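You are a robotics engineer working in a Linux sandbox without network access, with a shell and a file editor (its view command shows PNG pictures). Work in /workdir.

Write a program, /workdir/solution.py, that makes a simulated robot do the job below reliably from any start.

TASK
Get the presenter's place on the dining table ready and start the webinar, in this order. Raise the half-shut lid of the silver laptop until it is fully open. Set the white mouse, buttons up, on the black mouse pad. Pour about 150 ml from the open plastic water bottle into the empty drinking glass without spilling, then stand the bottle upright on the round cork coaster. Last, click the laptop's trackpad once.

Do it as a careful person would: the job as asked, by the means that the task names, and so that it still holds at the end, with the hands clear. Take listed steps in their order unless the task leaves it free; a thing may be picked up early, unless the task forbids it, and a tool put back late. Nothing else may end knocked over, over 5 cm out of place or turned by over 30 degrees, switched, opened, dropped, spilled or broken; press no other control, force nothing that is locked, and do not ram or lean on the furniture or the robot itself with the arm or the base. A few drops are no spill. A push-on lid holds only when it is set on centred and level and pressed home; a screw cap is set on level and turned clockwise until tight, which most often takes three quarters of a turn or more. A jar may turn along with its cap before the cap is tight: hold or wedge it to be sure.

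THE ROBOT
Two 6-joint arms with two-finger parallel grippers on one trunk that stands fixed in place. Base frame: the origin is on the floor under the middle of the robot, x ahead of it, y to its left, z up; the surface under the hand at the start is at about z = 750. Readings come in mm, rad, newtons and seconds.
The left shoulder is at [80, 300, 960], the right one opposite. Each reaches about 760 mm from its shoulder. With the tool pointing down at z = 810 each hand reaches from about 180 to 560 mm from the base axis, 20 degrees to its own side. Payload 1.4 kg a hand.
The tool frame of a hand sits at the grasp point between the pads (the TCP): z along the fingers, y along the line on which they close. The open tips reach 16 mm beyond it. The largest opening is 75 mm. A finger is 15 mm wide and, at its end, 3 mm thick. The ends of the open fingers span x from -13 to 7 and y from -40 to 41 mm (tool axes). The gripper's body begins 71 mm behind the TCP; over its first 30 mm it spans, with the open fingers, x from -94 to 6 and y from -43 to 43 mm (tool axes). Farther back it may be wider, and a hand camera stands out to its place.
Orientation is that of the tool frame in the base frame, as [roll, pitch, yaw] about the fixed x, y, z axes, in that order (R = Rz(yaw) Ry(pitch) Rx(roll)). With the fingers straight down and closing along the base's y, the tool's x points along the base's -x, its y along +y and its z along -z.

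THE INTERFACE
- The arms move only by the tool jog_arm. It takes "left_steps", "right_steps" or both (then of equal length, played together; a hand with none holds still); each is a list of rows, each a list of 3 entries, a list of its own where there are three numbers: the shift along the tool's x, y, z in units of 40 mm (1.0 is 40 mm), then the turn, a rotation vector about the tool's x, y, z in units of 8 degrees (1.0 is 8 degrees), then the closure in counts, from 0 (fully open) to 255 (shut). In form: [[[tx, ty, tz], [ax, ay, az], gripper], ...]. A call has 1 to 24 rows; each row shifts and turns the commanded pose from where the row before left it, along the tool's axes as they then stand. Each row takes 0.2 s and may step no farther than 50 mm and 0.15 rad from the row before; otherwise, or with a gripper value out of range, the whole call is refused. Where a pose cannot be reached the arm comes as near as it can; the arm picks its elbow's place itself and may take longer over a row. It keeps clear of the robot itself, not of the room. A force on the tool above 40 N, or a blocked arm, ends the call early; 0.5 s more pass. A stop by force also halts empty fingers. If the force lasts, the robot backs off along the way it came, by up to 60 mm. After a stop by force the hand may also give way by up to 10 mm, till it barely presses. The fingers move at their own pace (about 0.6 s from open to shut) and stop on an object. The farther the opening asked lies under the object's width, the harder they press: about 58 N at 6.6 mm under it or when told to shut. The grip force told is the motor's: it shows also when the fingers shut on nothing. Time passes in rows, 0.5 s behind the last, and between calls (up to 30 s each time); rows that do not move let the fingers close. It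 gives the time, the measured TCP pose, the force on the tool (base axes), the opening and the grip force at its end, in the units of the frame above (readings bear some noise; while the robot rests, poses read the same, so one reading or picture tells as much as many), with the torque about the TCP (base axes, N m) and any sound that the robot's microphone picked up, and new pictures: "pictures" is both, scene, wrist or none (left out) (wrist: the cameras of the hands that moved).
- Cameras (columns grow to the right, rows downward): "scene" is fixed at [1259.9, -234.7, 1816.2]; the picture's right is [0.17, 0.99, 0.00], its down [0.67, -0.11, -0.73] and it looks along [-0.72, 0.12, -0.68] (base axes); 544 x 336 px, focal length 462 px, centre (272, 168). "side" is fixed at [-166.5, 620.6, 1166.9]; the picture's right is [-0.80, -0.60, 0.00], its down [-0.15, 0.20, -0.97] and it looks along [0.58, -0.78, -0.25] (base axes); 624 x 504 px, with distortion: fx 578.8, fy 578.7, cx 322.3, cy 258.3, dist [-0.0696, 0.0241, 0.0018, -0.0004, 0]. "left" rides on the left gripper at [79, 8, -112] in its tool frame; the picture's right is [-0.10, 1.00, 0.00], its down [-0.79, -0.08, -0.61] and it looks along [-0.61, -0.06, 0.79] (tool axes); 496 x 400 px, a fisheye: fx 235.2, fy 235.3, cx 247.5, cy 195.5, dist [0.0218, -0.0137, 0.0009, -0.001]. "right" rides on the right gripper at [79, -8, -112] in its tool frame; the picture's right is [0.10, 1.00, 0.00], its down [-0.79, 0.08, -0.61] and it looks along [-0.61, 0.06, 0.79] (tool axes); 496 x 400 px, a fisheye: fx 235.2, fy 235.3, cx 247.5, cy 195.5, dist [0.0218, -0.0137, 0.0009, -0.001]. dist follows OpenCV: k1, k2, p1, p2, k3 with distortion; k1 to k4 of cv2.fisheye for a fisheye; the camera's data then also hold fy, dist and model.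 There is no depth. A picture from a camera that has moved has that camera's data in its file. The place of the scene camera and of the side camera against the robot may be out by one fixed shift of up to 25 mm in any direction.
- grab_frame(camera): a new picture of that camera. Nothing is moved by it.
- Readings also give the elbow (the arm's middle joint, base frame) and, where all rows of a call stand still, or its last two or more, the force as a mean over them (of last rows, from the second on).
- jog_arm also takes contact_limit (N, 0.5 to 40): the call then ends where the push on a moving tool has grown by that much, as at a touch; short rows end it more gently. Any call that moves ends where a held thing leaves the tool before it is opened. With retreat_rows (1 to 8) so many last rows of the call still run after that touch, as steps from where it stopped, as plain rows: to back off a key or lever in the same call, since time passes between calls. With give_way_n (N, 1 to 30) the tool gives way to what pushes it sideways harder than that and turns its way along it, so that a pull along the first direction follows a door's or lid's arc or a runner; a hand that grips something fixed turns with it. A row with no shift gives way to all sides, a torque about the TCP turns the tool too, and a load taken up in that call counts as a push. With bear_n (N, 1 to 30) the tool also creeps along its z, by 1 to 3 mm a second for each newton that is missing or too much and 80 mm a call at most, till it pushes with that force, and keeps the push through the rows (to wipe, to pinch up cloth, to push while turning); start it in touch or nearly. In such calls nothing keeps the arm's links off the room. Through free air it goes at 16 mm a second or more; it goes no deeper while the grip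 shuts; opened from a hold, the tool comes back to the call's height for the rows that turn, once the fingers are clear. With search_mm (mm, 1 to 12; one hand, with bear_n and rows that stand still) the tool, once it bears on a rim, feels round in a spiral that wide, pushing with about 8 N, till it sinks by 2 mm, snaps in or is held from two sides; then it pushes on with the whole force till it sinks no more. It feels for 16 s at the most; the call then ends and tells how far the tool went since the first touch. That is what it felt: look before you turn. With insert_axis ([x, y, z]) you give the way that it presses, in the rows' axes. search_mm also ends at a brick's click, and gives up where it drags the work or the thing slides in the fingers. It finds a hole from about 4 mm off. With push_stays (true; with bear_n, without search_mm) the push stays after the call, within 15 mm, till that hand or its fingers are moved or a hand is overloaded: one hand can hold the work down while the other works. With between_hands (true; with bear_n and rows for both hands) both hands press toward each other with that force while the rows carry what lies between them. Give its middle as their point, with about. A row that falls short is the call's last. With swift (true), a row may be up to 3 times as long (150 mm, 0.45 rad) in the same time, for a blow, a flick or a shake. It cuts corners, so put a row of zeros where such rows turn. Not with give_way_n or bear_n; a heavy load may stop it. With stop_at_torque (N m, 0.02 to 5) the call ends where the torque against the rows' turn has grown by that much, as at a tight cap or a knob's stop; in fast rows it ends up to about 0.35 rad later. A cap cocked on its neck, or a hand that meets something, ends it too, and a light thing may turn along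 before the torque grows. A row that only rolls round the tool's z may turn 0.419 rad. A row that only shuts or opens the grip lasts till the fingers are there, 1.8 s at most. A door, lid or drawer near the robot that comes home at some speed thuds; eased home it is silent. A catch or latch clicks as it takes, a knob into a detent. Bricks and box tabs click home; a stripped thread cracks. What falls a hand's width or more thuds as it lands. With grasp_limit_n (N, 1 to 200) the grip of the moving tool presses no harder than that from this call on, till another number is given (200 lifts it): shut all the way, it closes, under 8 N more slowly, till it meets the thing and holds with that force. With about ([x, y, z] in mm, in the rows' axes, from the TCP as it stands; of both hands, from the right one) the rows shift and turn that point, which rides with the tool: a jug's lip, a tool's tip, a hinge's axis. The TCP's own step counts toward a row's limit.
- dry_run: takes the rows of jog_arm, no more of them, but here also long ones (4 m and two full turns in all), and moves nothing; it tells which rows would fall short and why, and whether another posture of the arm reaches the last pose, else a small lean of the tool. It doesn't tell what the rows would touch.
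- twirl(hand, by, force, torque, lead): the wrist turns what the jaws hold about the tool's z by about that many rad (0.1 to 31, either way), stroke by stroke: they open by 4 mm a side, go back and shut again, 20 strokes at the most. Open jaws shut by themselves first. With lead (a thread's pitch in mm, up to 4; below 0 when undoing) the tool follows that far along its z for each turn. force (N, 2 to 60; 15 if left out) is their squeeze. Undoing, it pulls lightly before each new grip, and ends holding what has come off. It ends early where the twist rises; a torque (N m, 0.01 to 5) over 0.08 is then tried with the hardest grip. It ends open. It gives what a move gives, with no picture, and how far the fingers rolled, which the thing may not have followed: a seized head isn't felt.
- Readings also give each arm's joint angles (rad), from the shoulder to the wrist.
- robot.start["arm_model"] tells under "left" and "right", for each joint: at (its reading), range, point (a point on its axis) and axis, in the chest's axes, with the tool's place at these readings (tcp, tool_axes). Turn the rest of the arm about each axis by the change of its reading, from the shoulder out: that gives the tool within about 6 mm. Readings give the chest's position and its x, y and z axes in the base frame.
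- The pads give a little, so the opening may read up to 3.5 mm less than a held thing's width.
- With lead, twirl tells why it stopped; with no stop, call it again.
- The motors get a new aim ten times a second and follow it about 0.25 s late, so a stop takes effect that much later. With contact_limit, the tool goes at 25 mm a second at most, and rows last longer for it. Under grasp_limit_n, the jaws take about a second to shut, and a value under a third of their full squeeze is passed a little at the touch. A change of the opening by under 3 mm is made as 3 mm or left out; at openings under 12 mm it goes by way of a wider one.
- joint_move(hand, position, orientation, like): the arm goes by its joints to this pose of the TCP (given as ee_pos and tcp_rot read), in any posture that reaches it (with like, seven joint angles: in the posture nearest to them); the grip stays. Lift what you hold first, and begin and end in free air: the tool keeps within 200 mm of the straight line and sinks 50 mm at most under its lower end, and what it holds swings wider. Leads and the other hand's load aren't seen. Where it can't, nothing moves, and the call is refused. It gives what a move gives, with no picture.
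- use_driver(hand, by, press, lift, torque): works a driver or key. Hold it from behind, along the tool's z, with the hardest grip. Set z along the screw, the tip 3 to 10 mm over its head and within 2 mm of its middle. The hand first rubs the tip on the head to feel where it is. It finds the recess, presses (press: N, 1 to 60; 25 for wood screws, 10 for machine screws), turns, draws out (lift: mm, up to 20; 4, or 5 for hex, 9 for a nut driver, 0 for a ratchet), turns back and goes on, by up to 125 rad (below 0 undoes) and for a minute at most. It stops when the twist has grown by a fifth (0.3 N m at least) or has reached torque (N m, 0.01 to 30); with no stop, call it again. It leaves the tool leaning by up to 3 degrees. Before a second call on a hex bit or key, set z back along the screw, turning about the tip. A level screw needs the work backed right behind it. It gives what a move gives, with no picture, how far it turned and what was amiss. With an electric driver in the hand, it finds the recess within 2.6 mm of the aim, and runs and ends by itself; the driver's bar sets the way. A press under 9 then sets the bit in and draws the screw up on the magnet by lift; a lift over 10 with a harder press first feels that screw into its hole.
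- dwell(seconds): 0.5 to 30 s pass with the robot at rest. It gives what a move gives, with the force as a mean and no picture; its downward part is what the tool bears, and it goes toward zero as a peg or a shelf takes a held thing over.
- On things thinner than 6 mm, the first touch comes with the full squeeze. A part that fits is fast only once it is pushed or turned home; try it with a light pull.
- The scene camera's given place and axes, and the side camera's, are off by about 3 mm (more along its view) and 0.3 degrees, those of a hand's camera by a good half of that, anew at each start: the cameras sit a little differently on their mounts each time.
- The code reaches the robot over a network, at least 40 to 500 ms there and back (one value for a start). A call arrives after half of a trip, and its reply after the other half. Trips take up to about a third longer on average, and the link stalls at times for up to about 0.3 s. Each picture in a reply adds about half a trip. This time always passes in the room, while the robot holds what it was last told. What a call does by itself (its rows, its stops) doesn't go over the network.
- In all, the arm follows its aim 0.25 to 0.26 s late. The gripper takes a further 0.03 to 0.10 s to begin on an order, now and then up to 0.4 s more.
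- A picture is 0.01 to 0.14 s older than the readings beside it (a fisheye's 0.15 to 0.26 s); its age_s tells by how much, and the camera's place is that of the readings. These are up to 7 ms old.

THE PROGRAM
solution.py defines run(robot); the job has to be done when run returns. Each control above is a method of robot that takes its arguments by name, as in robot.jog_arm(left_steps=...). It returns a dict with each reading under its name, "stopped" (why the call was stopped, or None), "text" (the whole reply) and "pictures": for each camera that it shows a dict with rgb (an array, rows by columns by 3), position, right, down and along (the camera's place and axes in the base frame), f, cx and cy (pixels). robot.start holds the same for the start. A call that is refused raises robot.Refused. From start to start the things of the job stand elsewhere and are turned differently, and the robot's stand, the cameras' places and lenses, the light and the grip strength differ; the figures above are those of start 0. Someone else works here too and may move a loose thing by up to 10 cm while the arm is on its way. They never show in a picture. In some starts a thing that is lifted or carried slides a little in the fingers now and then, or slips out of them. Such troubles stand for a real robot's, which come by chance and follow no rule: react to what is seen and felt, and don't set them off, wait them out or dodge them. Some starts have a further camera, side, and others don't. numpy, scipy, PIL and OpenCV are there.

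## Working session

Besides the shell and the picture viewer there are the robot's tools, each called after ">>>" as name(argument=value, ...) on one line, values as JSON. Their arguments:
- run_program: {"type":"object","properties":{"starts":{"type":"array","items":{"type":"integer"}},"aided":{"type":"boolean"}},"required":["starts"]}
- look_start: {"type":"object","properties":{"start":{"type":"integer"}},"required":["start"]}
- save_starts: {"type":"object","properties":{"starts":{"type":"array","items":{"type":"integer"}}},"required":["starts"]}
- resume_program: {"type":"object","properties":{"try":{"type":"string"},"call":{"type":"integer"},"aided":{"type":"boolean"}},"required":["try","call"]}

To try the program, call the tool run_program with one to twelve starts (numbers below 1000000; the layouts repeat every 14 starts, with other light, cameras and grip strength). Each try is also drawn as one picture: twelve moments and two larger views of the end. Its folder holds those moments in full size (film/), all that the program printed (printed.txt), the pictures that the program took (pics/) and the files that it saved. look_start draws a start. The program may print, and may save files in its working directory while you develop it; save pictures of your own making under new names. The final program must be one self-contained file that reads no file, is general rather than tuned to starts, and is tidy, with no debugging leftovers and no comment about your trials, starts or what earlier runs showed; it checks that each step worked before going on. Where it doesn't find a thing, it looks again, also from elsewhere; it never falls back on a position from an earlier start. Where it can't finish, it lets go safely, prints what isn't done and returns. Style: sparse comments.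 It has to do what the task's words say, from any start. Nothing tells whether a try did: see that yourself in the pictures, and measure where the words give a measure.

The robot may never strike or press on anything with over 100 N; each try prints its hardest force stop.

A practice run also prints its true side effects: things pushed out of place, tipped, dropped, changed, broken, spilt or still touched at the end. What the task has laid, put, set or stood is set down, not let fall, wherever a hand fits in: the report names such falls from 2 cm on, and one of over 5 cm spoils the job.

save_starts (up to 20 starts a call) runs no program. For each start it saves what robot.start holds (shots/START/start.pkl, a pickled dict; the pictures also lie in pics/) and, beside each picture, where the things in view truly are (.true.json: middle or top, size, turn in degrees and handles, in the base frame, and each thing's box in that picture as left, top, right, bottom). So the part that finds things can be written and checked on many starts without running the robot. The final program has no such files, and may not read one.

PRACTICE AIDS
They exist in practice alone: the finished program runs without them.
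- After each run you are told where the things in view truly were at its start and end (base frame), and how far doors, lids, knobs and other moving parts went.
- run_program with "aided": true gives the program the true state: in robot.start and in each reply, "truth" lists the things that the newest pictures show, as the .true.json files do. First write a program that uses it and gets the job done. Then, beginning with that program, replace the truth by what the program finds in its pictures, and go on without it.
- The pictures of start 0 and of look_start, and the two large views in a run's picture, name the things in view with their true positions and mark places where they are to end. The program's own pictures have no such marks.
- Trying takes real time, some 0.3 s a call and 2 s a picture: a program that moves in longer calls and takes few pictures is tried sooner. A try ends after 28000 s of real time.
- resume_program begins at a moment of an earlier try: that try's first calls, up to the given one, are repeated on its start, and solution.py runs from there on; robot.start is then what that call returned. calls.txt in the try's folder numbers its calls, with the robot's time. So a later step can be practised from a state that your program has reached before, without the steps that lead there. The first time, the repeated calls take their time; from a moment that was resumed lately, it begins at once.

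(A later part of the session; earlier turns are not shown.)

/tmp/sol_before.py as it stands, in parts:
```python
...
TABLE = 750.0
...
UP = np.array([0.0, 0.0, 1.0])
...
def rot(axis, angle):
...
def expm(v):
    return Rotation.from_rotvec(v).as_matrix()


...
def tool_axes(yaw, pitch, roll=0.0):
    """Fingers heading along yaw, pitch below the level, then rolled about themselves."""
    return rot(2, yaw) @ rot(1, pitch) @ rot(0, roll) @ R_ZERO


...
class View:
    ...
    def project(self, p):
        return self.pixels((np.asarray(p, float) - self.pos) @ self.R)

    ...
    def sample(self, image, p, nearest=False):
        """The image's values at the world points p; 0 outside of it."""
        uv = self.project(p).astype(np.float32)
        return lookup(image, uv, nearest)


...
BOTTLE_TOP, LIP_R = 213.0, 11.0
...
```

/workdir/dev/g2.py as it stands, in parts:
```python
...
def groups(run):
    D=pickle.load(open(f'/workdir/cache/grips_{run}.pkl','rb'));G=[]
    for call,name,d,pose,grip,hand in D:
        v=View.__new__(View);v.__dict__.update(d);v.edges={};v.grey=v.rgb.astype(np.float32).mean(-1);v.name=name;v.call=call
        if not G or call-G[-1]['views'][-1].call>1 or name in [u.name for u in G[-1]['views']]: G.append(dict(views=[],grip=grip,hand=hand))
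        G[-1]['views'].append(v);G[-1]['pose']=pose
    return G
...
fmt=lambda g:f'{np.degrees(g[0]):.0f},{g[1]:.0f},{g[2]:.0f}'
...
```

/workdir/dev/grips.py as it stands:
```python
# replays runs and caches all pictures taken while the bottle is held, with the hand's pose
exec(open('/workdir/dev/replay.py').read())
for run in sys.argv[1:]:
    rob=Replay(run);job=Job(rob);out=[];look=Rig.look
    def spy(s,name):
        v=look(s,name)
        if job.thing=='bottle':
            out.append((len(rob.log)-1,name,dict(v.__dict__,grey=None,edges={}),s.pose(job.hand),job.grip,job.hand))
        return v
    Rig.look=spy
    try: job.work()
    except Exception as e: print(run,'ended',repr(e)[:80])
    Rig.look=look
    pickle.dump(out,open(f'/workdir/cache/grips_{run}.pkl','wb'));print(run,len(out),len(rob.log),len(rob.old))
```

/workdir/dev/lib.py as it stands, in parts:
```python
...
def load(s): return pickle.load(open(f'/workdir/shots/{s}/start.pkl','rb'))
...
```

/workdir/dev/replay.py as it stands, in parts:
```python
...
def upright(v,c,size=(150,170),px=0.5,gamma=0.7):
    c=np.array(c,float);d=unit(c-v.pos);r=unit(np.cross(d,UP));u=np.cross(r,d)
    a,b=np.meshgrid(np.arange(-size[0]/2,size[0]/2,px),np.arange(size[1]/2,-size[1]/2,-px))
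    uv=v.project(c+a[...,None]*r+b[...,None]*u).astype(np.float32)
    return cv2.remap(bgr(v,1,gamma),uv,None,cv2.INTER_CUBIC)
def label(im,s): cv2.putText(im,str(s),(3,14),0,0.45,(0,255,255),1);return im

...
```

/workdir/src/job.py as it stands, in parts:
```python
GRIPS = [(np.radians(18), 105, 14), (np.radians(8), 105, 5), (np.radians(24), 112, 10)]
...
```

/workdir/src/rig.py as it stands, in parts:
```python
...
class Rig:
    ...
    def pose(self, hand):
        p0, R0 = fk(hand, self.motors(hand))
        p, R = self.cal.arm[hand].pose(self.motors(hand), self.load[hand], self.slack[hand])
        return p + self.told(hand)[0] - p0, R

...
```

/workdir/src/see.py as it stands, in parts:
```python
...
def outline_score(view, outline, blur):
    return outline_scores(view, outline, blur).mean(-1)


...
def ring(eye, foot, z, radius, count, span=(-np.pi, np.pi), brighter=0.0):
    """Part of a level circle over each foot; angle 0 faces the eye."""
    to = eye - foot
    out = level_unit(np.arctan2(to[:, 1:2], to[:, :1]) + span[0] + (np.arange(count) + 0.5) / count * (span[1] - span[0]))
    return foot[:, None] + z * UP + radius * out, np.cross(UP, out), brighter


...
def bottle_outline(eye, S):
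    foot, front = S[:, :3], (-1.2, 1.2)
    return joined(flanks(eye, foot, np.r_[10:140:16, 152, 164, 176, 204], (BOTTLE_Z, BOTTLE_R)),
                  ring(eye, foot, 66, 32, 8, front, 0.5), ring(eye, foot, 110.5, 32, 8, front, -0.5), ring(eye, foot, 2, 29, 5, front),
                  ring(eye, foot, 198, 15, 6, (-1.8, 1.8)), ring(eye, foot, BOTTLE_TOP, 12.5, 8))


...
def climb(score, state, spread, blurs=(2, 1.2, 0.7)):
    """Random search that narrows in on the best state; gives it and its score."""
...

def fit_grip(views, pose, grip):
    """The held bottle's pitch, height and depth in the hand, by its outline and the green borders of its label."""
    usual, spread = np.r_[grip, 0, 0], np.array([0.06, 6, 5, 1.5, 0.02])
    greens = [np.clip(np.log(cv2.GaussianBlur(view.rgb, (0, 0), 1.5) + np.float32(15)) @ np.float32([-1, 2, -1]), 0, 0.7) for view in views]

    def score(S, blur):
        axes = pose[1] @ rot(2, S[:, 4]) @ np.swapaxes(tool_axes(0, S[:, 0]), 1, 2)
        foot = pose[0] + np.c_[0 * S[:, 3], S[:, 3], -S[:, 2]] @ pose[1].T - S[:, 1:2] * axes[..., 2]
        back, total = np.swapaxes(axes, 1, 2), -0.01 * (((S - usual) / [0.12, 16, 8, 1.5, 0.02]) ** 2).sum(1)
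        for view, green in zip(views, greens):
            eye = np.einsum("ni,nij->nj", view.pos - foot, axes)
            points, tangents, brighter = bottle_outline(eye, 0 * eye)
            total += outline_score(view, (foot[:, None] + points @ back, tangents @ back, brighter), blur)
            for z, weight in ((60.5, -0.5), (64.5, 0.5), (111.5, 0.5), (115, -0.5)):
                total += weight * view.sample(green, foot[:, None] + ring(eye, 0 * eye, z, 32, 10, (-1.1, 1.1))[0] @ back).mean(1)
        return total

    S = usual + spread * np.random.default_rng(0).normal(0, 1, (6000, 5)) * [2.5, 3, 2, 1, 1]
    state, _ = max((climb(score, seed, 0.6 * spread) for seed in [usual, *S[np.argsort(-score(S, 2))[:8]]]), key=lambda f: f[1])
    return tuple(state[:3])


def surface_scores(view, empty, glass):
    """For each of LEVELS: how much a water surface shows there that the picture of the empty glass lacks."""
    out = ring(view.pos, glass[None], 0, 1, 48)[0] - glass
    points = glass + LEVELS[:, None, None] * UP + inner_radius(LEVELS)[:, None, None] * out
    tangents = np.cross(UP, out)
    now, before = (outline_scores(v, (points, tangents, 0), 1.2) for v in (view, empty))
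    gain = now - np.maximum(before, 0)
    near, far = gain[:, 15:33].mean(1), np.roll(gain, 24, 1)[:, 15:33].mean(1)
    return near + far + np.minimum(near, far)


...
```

View /workdir/runs/039_start134/film.png

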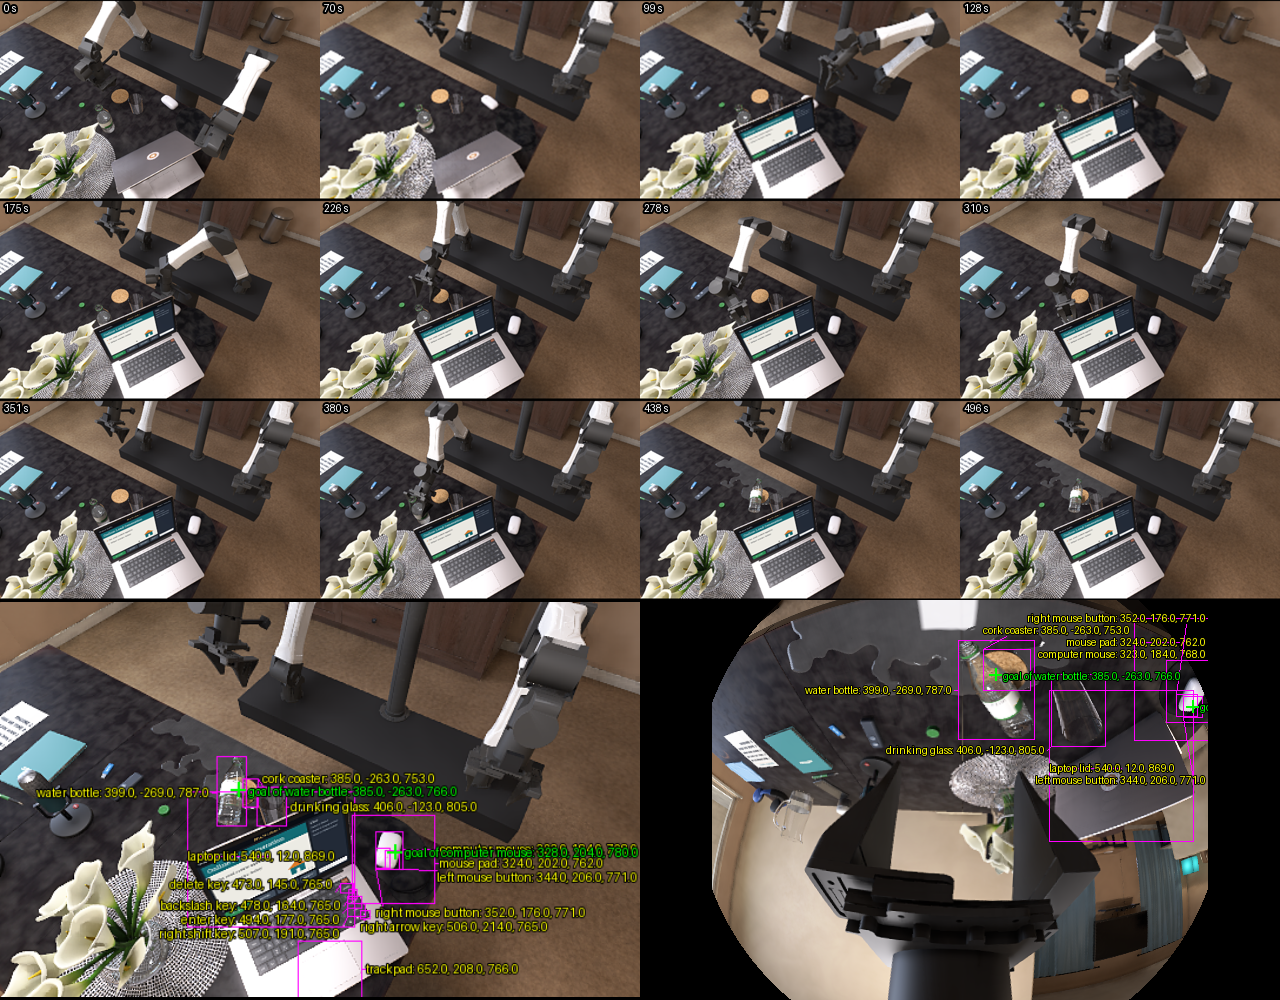

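```bash
cd /workdir && cat > dev/d2.py <<'E'
import pickle,numpy as np,sys
L=pickle.load(open(f'runs/{sys.argv[1]}/log.pkl','rb'));h=sys.argv[2]
for a in sys.argv[3:]:
  a,b=map(int,a.split('-'));print('--',sys.argv[1])
  for i in range(a,b+1):
    n,k,r=L[i]
    if n=='grab_frame': continue
    rows=k.get(h+'_steps')
    if n=='jog_arm' and rows is None: continue
    print(i,n[:5],len(rows) if rows else '',rows[-1][2] if rows else '',r['time_s'],r[h+'_ee_pos'],'gap',r[h+'_finger_gap'],'F',r[h+'_grasp_force'],r[h+'_contact_force'],(r['stopped'] or '')[:58],r.get('heard') or '')
E
python3 dev/d2.py 039_start134 right 179-203 268-286; python3 dev/d2.py 039_start135 right 143-149; python3 dev/d2.py 039_start136 left 172-181; python3 dev/d2.py 039_start140 right 149-156 191-206; python3 - <<'E'
import pickle
L=pickle.load(open('/workdir/runs/039_start134/log.pkl','rb'))
print(L[192][2]['text'][:600]);print(L[281][2]['text'][:400])
E
```

```text
-- 039_start134
179 jog_a 2 0 243.5 [586.3, -183.8, 856.0] gap 74.9 F 0.0 [-1.8, -0.4, 0.4]  
180 jog_a 3 255 245.2 [586.1, -182.8, 856.0] gap 61.6 F 33.5 [-2.9, -1.2, 1.4]  
181 jog_a 10 255 248.3 [589.9, -180.6, 884.3] gap 60.5 F 34.3 [1.3, -1.0, -4.6]  
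190 jog_a 9 255 257.6 [583.4, -181.8, 884.0] gap 60.5 F 33.9 [0.3, -0.1, -7.0]  
191 jog_a 9 255 260.0 [579.6, -182.4, 890.9] gap 60.5 F 33.6 [0.2, 0.0, -7.0]  
192 jog_a 7 255 262.7 [588.7, -180.4, 923.9] gap 31.2 F 0.0 [-2.7, -0.9, -0.6] stopped in row 7 (right hand): the held thing left the too 
197 joint   267.6 [593.3, -178.5, 934.1] gap 21.8 F 31.2 [3.4, 0.5, -4.9]  
198 jog_a 15 255 271.2 [613.1, -123.5, 943.5] gap 21.1 F 30.2 [-5.5, 0.7, 4.6]  
203 jog_a 14 255 278.1 [618.1, -99.3, 932.7] gap 21.1 F 29.9 [-9.3, 1.5, 5.6]  
-- 039_start134
268 jog_a 8 0 373.7 [575.7, -226.6, 856.6] gap 74.9 F 0.1 [-2.9, 0.5, 2.1]  
269 jog_a 3 255 375.5 [575.6, -227.1, 855.0] gap 60.8 F 33.8 [-3.9, 0.5, 0.5]  
270 jog_a 10 255 378.1 [571.4, -227.3, 867.9] gap 60.8 F 33.6 [1.4, 0.9, -7.7]  
271 jog_a 6 255 379.9 [569.4, -227.0, 872.6] gap 60.8 F 33.8 [0.9, 0.2, -6.6]  
276 jog_a 10 255 388.6 [502.7, -219.0, 903.9] gap 56.9 F 30.7 [3.2, 1.1, -2.7]  
281 jog_a 9 255 392.6 [432.9, -212.1, 909.9] gap 43.3 F 28.0 [0.8, 0.5, -0.5]  
282 jog_a 3 0 394.0 [422.4, -210.2, 902.1] gap 74.9 F 0.1 [-1.0, -0.2, 0.9]  
283 jog_a 8 0 396.2 [390.6, -281.4, 926.8] gap 74.9 F 0.1 [0.7, 0.7, -2.0]  
285 jog_a 3 0 398.6 [390.7, -281.5, 927.0] gap 74.9 F 0.1 [0.5, 0.2, -1.2]  
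286 jog_a 15 0 402.2 [258.7, -319.9, 1054.5] gap 74.9 F 0.1 [0.2, -0.2, -1.7]  
-- 039_start135
143 jog_a 2 0 195.1 [607.9, -131.5, 858.3] gap 75.1 F 0.0 [-2.4, -1.5, 1.1]  
144 jog_a 3 255 196.9 [608.1, -131.8, 858.4] gap 61.5 F 33.0 [-2.1, -2.2, 0.6]  
145 jog_a 10 255 199.6 [616.6, -130.6, 901.8] gap 51.6 F 33.3 [-1.9, -0.8, -0.3] stopped in row 10 (right hand): the held thing left the to 
146 joint   200.5 [616.4, -129.8, 902.8] gap 51.6 F 33.1 [1.1, 0.2, -3.5]  
147 jog_a 3 0 201.9 [622.7, -128.3, 918.5] gap 75.1 F 0.1 [0.8, 0.0, -2.5]  
148 jog_a 8 0 204.2 [539.0, -154.5, 916.7] gap 75.1 F 0.1 [2.7, 1.0, -2.9]  
-- 039_start136
172 jog_a 8 0 235.8 [560.4, -86.3, 850.8] gap 74.6 F 0.1 [-5.2, 3.9, 2.1]  
173 jog_a 3 255 237.4 [560.3, -86.7, 850.9] gap 62.0 F 31.6 [-3.9, 3.4, 1.1]  
174 jog_a 10 255 239.9 [556.6, -82.9, 854.4] gap 62.0 F 31.2 [2.8, -2.6, -8.3]  
175 jog_a 9 255 242.3 [553.1, -79.2, 859.7] gap 62.0 F 31.6 [1.4, -0.3, -7.0]  
176 jog_a 8 255 244.5 [551.1, -77.1, 864.3] gap 62.0 F 31.3 [-0.5, 0.0, -6.9]  
177 jog_a 7 255 247.3 [564.0, -83.2, 908.8] gap 35.1 F 36.5 [-0.2, -0.3, 0.1] stopped in row 7 (left hand): the held thing left the tool 
178 joint   248.6 [565.7, -83.5, 912.2] gap 33.3 F 35.6 [-0.4, 0.2, -3.3]  
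179 jog_a 3 0 249.9 [572.1, -88.5, 931.9] gap 75.0 F 0.1 [0.2, -0.6, -2.2]  
180 jog_a 8 0 252.1 [488.2, -57.3, 924.0] gap 75.0 F 0.1 [3.4, -1.6, -0.9]  
181 jog_a 3 0 253.3 [488.2, -57.3, 923.9] gap 75.0 F 0.3 [3.5, -2.5, -0.3]  
-- 039_start140
149 jog_a 2 0 200.3 [573.0, -298.1, 866.9] gap 74.9 F 0.1 [-3.5, -0.1, 1.7]  
150 jog_a 3 255 201.9 [573.1, -297.9, 867.0] gap 61.4 F 35.2 [-3.4, 0.2, 2.3]  
151 jog_a 9 255 204.3 [567.9, -298.2, 874.3] gap 61.4 F 35.1 [1.4, 0.6, -8.3]  
152 jog_a 7 255 206.4 [579.1, -298.5, 915.9] gap 44.2 F 28.4 [-0.4, 0.5, 0.6] stopped in row 7 (right hand): the held thing left the too 
153 joint   207.3 [581.7, -298.5, 922.5] gap 40.3 F 29.8 [-2.1, 0.4, -3.1]  
154 jog_a 3 0 208.7 [585.1, -297.9, 932.3] gap 74.6 F 0.0 [0.2, 0.3, -3.2]  
155 jog_a 8 0 210.9 [499.2, -298.0, 936.0] gap 74.6 F 0.1 [3.5, -1.1, -1.8]  
-- 039_start140
191 jog_a 2 0 256.6 [557.4, -292.3, 865.8] gap 74.6 F 0.1 [-2.9, 0.3, 2.0]  
192 jog_a 3 255 258.4 [556.4, -292.3, 863.4] gap 60.8 F 34.8 [-3.2, 0.0, 0.4]  
193 jog_a 10 255 261.6 [559.4, -290.7, 897.6] gap 59.5 F 31.5 [-1.0, -0.3, -0.4]  
202 jog_a 9 255 271.5 [551.9, -290.2, 897.5] gap 59.5 F 32.4 [-0.2, -1.0, -4.1]  
203 jog_a 9 255 273.9 [545.9, -289.8, 904.7] gap 59.5 F 32.2 [-0.4, -0.7, -8.3]  
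204 jog_a 7 255 276.0 [542.6, -290.0, 909.1] gap 59.5 F 31.9 [1.5, -0.6, -7.7]  
205 jog_a 6 255 277.9 [538.7, -289.7, 906.9] gap 59.5 F 31.8 [0.0, -0.7, -6.5]  
206 jog_a 12 255 281.1 [582.5, -289.9, 918.7] gap 59.5 F 32.5 [-4.6, -0.2, -3.2]  
time_s: 262.7
left_ee_pos: [262.4, 322.8, 1058.3]
left_tcp_rot: [3.117, 0.49, -3.063]
left_contact_force: [-0.1, -0.4, -0.2]
left_mean force: [-0.09, -0.44, -0.83]
left_wrist_torque: [0.02, 0.01, 0.01]
left_finger_gap: 74.9
left_grasp_force: 0.1
left_joint angles: [-0.094, -0.487, 0.0, 1.899, 1.237, 1.588, -0.014]
left_elbow: [-43.0, 289.9, 1193.0]
right_ee_pos: [588.7, -180.4, 923.9]
right_tcp_rot: [-3.08, 1.262, -2.817]
right_contact_force: [-2.7, -0.9, -0.6]
right_mean force: [0.56, 0.3, -4.81]
right_wrist_torque: [0.02, -0.03, -0.02]
right_finger_gap: 31.2
right_grasp_force: 0.0
right_join
time_s: 392.6
left_ee_pos: [263.4, 324.4, 1059.5]
left_tcp_rot: [3.105, 0.492, -3.075]
left_contact_force: [0.1, 0.0, 0.3]
left_wrist_torque: [0.04, -0.02, -0.04]
left_finger_gap: 74.9
left_grasp_force: 0.0
left_joint angles: [-0.096, -0.482, 0.0, 1.894, 1.236, 1.593, -0.026]
left_elbow: [-42.1, 290.1, 1194.0]
right_ee_pos: [432.9, -212.1, 909.9]
right_tcp_rot: [-2.437, 1.26, -1.374]
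right_contact
```

```bash
cd /workdir && export OMP_NUM_THREADS=1 OPENBLAS_NUM_THREADS=1 && mkdir -p bak/039 && cp src/* bak/039/ && (python3 dev/grips.py 039_start140 > /tmp/g1.txt 2>&1 &) ; timeout 560 python3 dev/grips.py 039_start134; cat /tmp/g1.txt; python3 - <<'E'
exec(open('/workdir/dev/g2.py').read().split("if __name__")[0])
G=groups('039_start134');rows=[]
for g in [G[k] for k in (0,2,4,6,8,-1)]:
    p=g['pose'][0];col=[]
    for v in g['views']:
        col.append(label(cv2.resize(bgr(v,1,0.75),(262,211),interpolation=cv2.INTER_AREA) if v.name==g['hand'] else cv2.resize(upright(v,np.r_[p[:2],850],(320,258),1),(262,211)),f'{v.call} {v.name}'))
    rows.append(np.vstack(col))
cv2.imwrite('view/a.png',np.hstack(rows))
E
```

```text
Trying anew to set the mouse on its pad: stopped in row 9 (left hand): the held thing left the tool; the commanded pose is now the measured one
Trying anew to pour the water: the bottle has slid in the fingers
Trying anew to pour the water: the bottle has slipped
039_start134 ended Trouble('the bottle was not found')
039_start134 44 329 331
Trying anew to pour the water: the bottle has slipped
Trying anew to pour the water: the bottle has slid in the fingers
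039_start140 44 407 410
```

View /workdir/view/a.png

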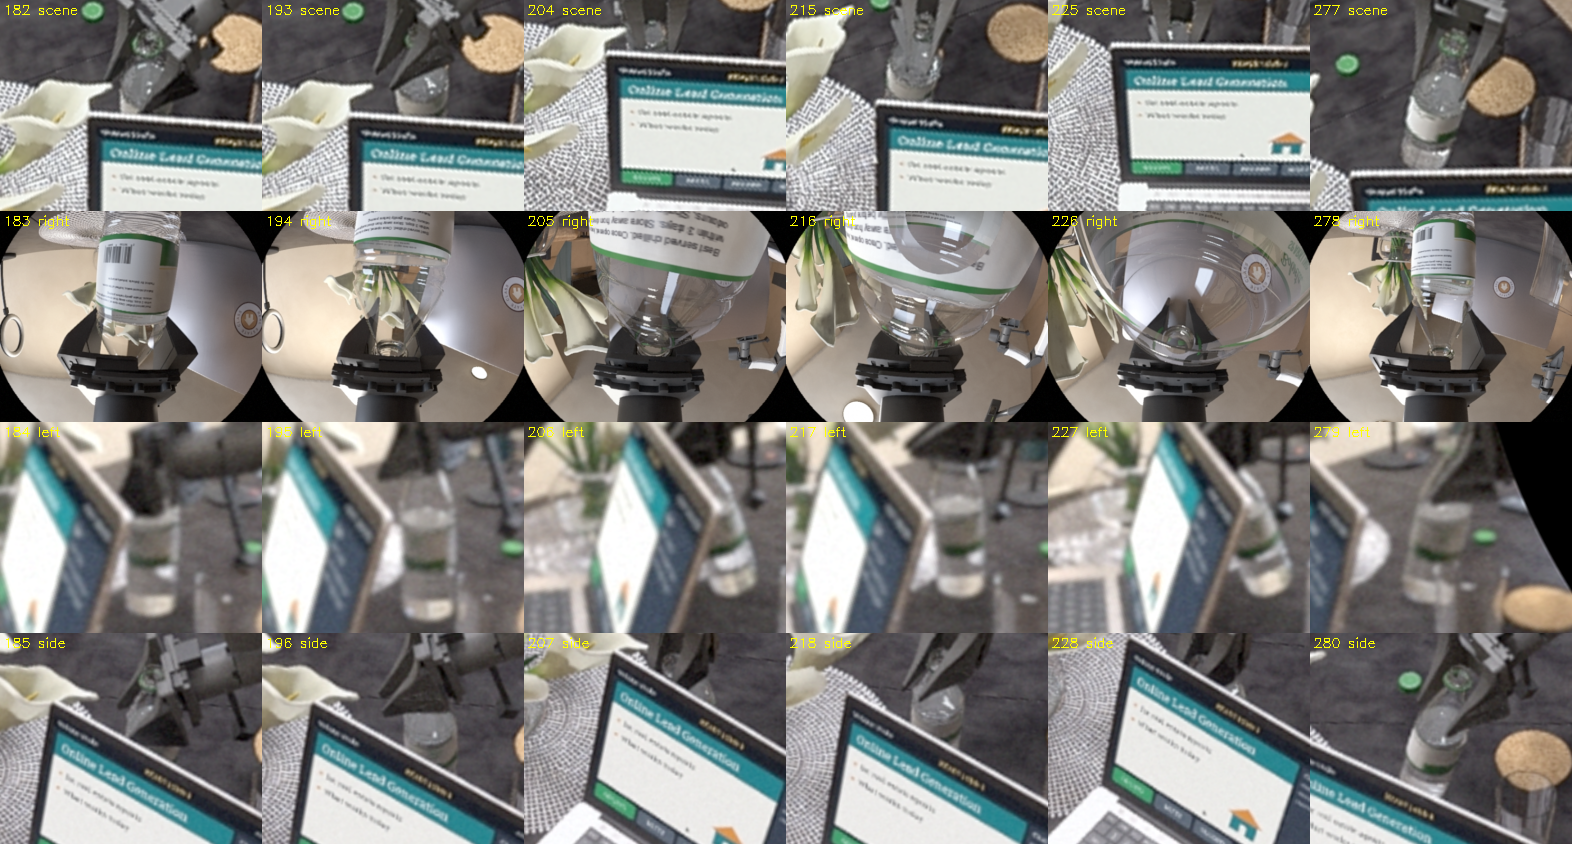

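```bash
cd /workdir && export OMP_NUM_THREADS=1 OPENBLAS_NUM_THREADS=1 && python3 - <<'E'
s=open('src/see.py').read()
a=s.index('def fit_grip');b=s.index('def surface_scores')
s=s[:a]+'''def held_bottle(pose, S):
    """The bottle's foot and axes for rows of its pitch, height, depth, sideways shift and roll in the hand."""
    axes = pose[1] @ rot(2, S[:, 4]) @ np.swapaxes(tool_axes(0, S[:, 0]), 1, 2)
    return pose[0] + np.c_[0 * S[:, 3], S[:, 3], -S[:, 2]] @ pose[1].T - S[:, 1:2] * axes[..., 2], axes


def fit_grip(views, pose, grip):
    """The bottle's grip, foot and axis, by its outline and the green borders of its label."""
    usual, spread = np.r_[grip, 0, 0], np.array([0.06, 6, 5, 1.5, 0.02])
    greens = [np.clip(np.log(cv2.GaussianBlur(view.rgb, (0, 0), 1.5) + np.float32(15)) @ np.float32([-1, 2, -1]), 0, 0.7) for view in views]

    def score(S, blur):
        foot, axes = held_bottle(pose, S)
        back, total = np.swapaxes(axes, 1, 2), -0.015 * np.log1p(((S - usual) / [0.12, 16, 8, 1.5, 0.02]) ** 2).sum(1)
        for view, green in zip(views, greens):
            eye = np.einsum("ni,nij->nj", view.pos - foot, axes)
            points, tangents, brighter = bottle_outline(eye, 0 * eye)
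            total += outline_score(view, (foot[:, None] + points @ back, tangents @ back, brighter), blur)
            for z, weight in ((60.5, -0.5), (64.5, 0.5), (111.5, 0.5), (115, -0.5)):
                total += weight * view.sample(green, foot[:, None] + ring(eye, 0 * eye, z, 32, 10, (-1.1, 1.1))[0] @ back).mean(1)
        return total

    rng = np.random.default_rng(0)
    held, landed = usual + spread * rng.normal(0, 1, (2, 4000, 5)) * [[[2.5, 3, 2, 1, 1]], [[4, 0, 2.5, 1, 5]]]
    foot, axes = held_bottle(pose, landed)
    up = axes[:, 2, 2].clip(0.3, 1)
    landed[:, 1] = np.minimum(landed[:, 1] + (foot[:, 2] - TABLE - 27 * np.sqrt(1 - up ** 2)) / up, BOTTLE_TOP)
    seeds = [usual] + [seed for S in (held, landed) for seed in S[np.argsort(-score(S, 2))[:5]]]
    state, _ = max((climb(score, seed, 0.6 * spread) for seed in seeds), key=lambda found: found[1])
    foot, axes = held_bottle(pose, state[None])
    return tuple(state[:3]), foot[0], axes[0, :, 2]


'''+s[b:]
open('src/see.py','w').write(s)
E
cat > dev/g5.py <<'E'
exec(open('/workdir/dev/g2.py').read().split("if __name__")[0])
def over(v,foot,axis,size=200):
    axes=expm(np.cross(UP,axis)/np.sinc(np.arccos(axis[2])/np.pi))
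    eye=((v.pos-foot)@axes)[None];P=foot+bottle_outline(eye,0*eye)[0][0]@axes.T
    im=bgr(v,1,0.75).copy();uv=v.project(P);lo,hi=uv.min(0)-15,uv.max(0)+15;c=(lo+hi)/2;h=max(hi-lo)/2
    if h>120: c,h=np.array([248,190]),200
    k=size/(2*h);M=np.array([[k,0,size/2-k*c[0]],[0,k,size/2-k*c[1]]]);im=cv2.warpAffine(im,M,(size,size),flags=cv2.INTER_CUBIC)
    for p in uv@M[:,:2].T+M[:,2]: cv2.circle(im,tuple(int(x) for x in p),1,(0,0,255),-1)
    return im
if __name__=='__main__':
    cols=[]
    for run,ks in (('039_start134',(0,2,3,4,5,6,8,-1)),):
        G=groups(run)
        for k in ks:
            g=G[k];t=time.time();grip,foot,axis=fit_grip(g['views'],g['pose'],GRIPS[0])
            tilt=np.degrees(np.arccos(axis[2]));print(g['views'][0].call,fmt(grip),'foot',foot,'tilt',round(tilt,1),'edge z',round(foot[2]-27*np.sin(np.radians(tilt)),1),f'{time.time()-t:.1f}s')
            cols.append(np.vstack([label(over(v,foot,axis),f'{v.call} {fmt(grip)}') for v in g['views']]))
    cv2.imwrite('view/a.png',np.hstack(cols))
E
python3 dev/g5.py; python3 - <<'E'
import pickle,glob,numpy as np
for f in sorted(glob.glob('/workdir/runs/03[89]_*/log.pkl')):
    L=pickle.load(open(f,'rb'));out=[]
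    for h in('left','right'):
        cur=None
        for n,k,r in L[1:]:
            if h+'_finger_gap' not in r: continue
            held=r[h+'_grasp_force']>10 and r[h+'_finger_gap']>12
            if held and cur is None: cur=[r[h+'_finger_gap']]
            elif held: cur.append(r[h+'_finger_gap'])
            elif cur: out.append(f'{cur[0]}({min(cur)-cur[0]:+.1f},{max(cur)-cur[0]:+.1f})');cur=None
    print(f[14:26],*out)
E
```

```text
182 17,136,29 foot [ 560.9 -183.7  750.1] tilt 0.6 edge z 749.8 2.2s
193 15,182,43 foot [ 534.1 -188.3  747.9] tilt 4.2 edge z 746.0 2.1s
199 17,109,42 foot [ 605.5 -128.4  830.8] tilt 15.2 edge z 823.7 2.1s
204 41,105,7 foot [636.6 -53.  832.4] tilt 29.4 edge z 819.2 2.2s
210 -9,193,41 foot [ 557.1 -208.8  752.5] tilt 17.8 edge z 744.2 2.2s
215 -13,191,45 foot [ 580.4 -234.7  749.8] tilt 10.4 edge z 744.9 2.2s
225 50,108,12 foot [642.5 -18.2 850.6] tilt 44.7 edge z 831.6 2.2s
277 24,149,9 foot [ 529.  -219.5  754.7] tilt 12.6 edge z 748.8 2.1s
038_start122 56.8(+0.0,+0.0) 61.9(-1.4,+0.0)
038_start123 56.4(+0.0,+0.0) 61.5(-0.6,+0.0)
038_start124 55.7(+0.0,+0.0) 62.1(-1.0,+0.0)
038_start125 56.2(+0.0,+0.1) 60.7(+0.0,+1.2)
038_start126 56.4(+0.0,+0.0) 61.6(-0.2,+0.0)
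038_start127 56.5(+0.0,+0.0) 62.9(-2.1,+0.0)
038_start128 56.2(-0.2,+0.0) 61.4(-0.9,+0.0)
038_start129 56.5(+0.0,+0.0) 60.5(-0.4,+0.0)
038_start130 56.8(+0.0,+0.0) 61.6(-0.2,+0.0)
038_start131 55.4(+0.0,+0.0) 60.5(+0.0,+0.0)
038_start132 56.9(-0.2,+0.0) 60.7(-1.3,+0.0)
038_start133 56.6(+0.0,+0.0) 61.5(-0.1,+0.0)
039_start112 56.6(+0.0,+0.0) 61.6(-0.4,+0.0)
039_start119 56.4(+0.0,+0.0) 61.8(-0.3,+0.0)
039_start125 54.3(+0.0,+0.0) 60.6(-0.6,+0.0)
039_start134 56.6(+0.0,+0.0) 56.6(+0.0,+0.0) 61.6(-1.1,+0.0) 21.8(-1.1,+0.0) 60.8(-17.5,+0.0)
039_start135 56.0(+0.0,+0.0) 61.5(-9.9,+0.0) 61.8(-0.9,+0.0)
039_start136 56.5(+0.0,+0.0) 56.6(+0.0,+0.0) 62.0(-28.7,+0.0) 61.7(-0.8,+0.0)
039_start137 56.5(+0.0,+0.0) 61.2(-0.2,+0.0)
039_start138 55.9(+0.0,+0.0) 60.8(-0.6,+0.0)
039_start139 54.0(+0.0,+0.0) 55.5(+0.0,+0.0) 60.8(-0.2,+0.0)
039_start140 57.0(+0.0,+0.0) 61.4(-21.1,+0.0) 60.8(-1.3,+0.0) 60.5(-1.0,+0.0)
039_start141 56.6(+0.0,+0.0) 62.7(+0.0,+0.0)
039_start142 56.6(+0.0,+0.0) 60.5(-0.3,+0.0)
```

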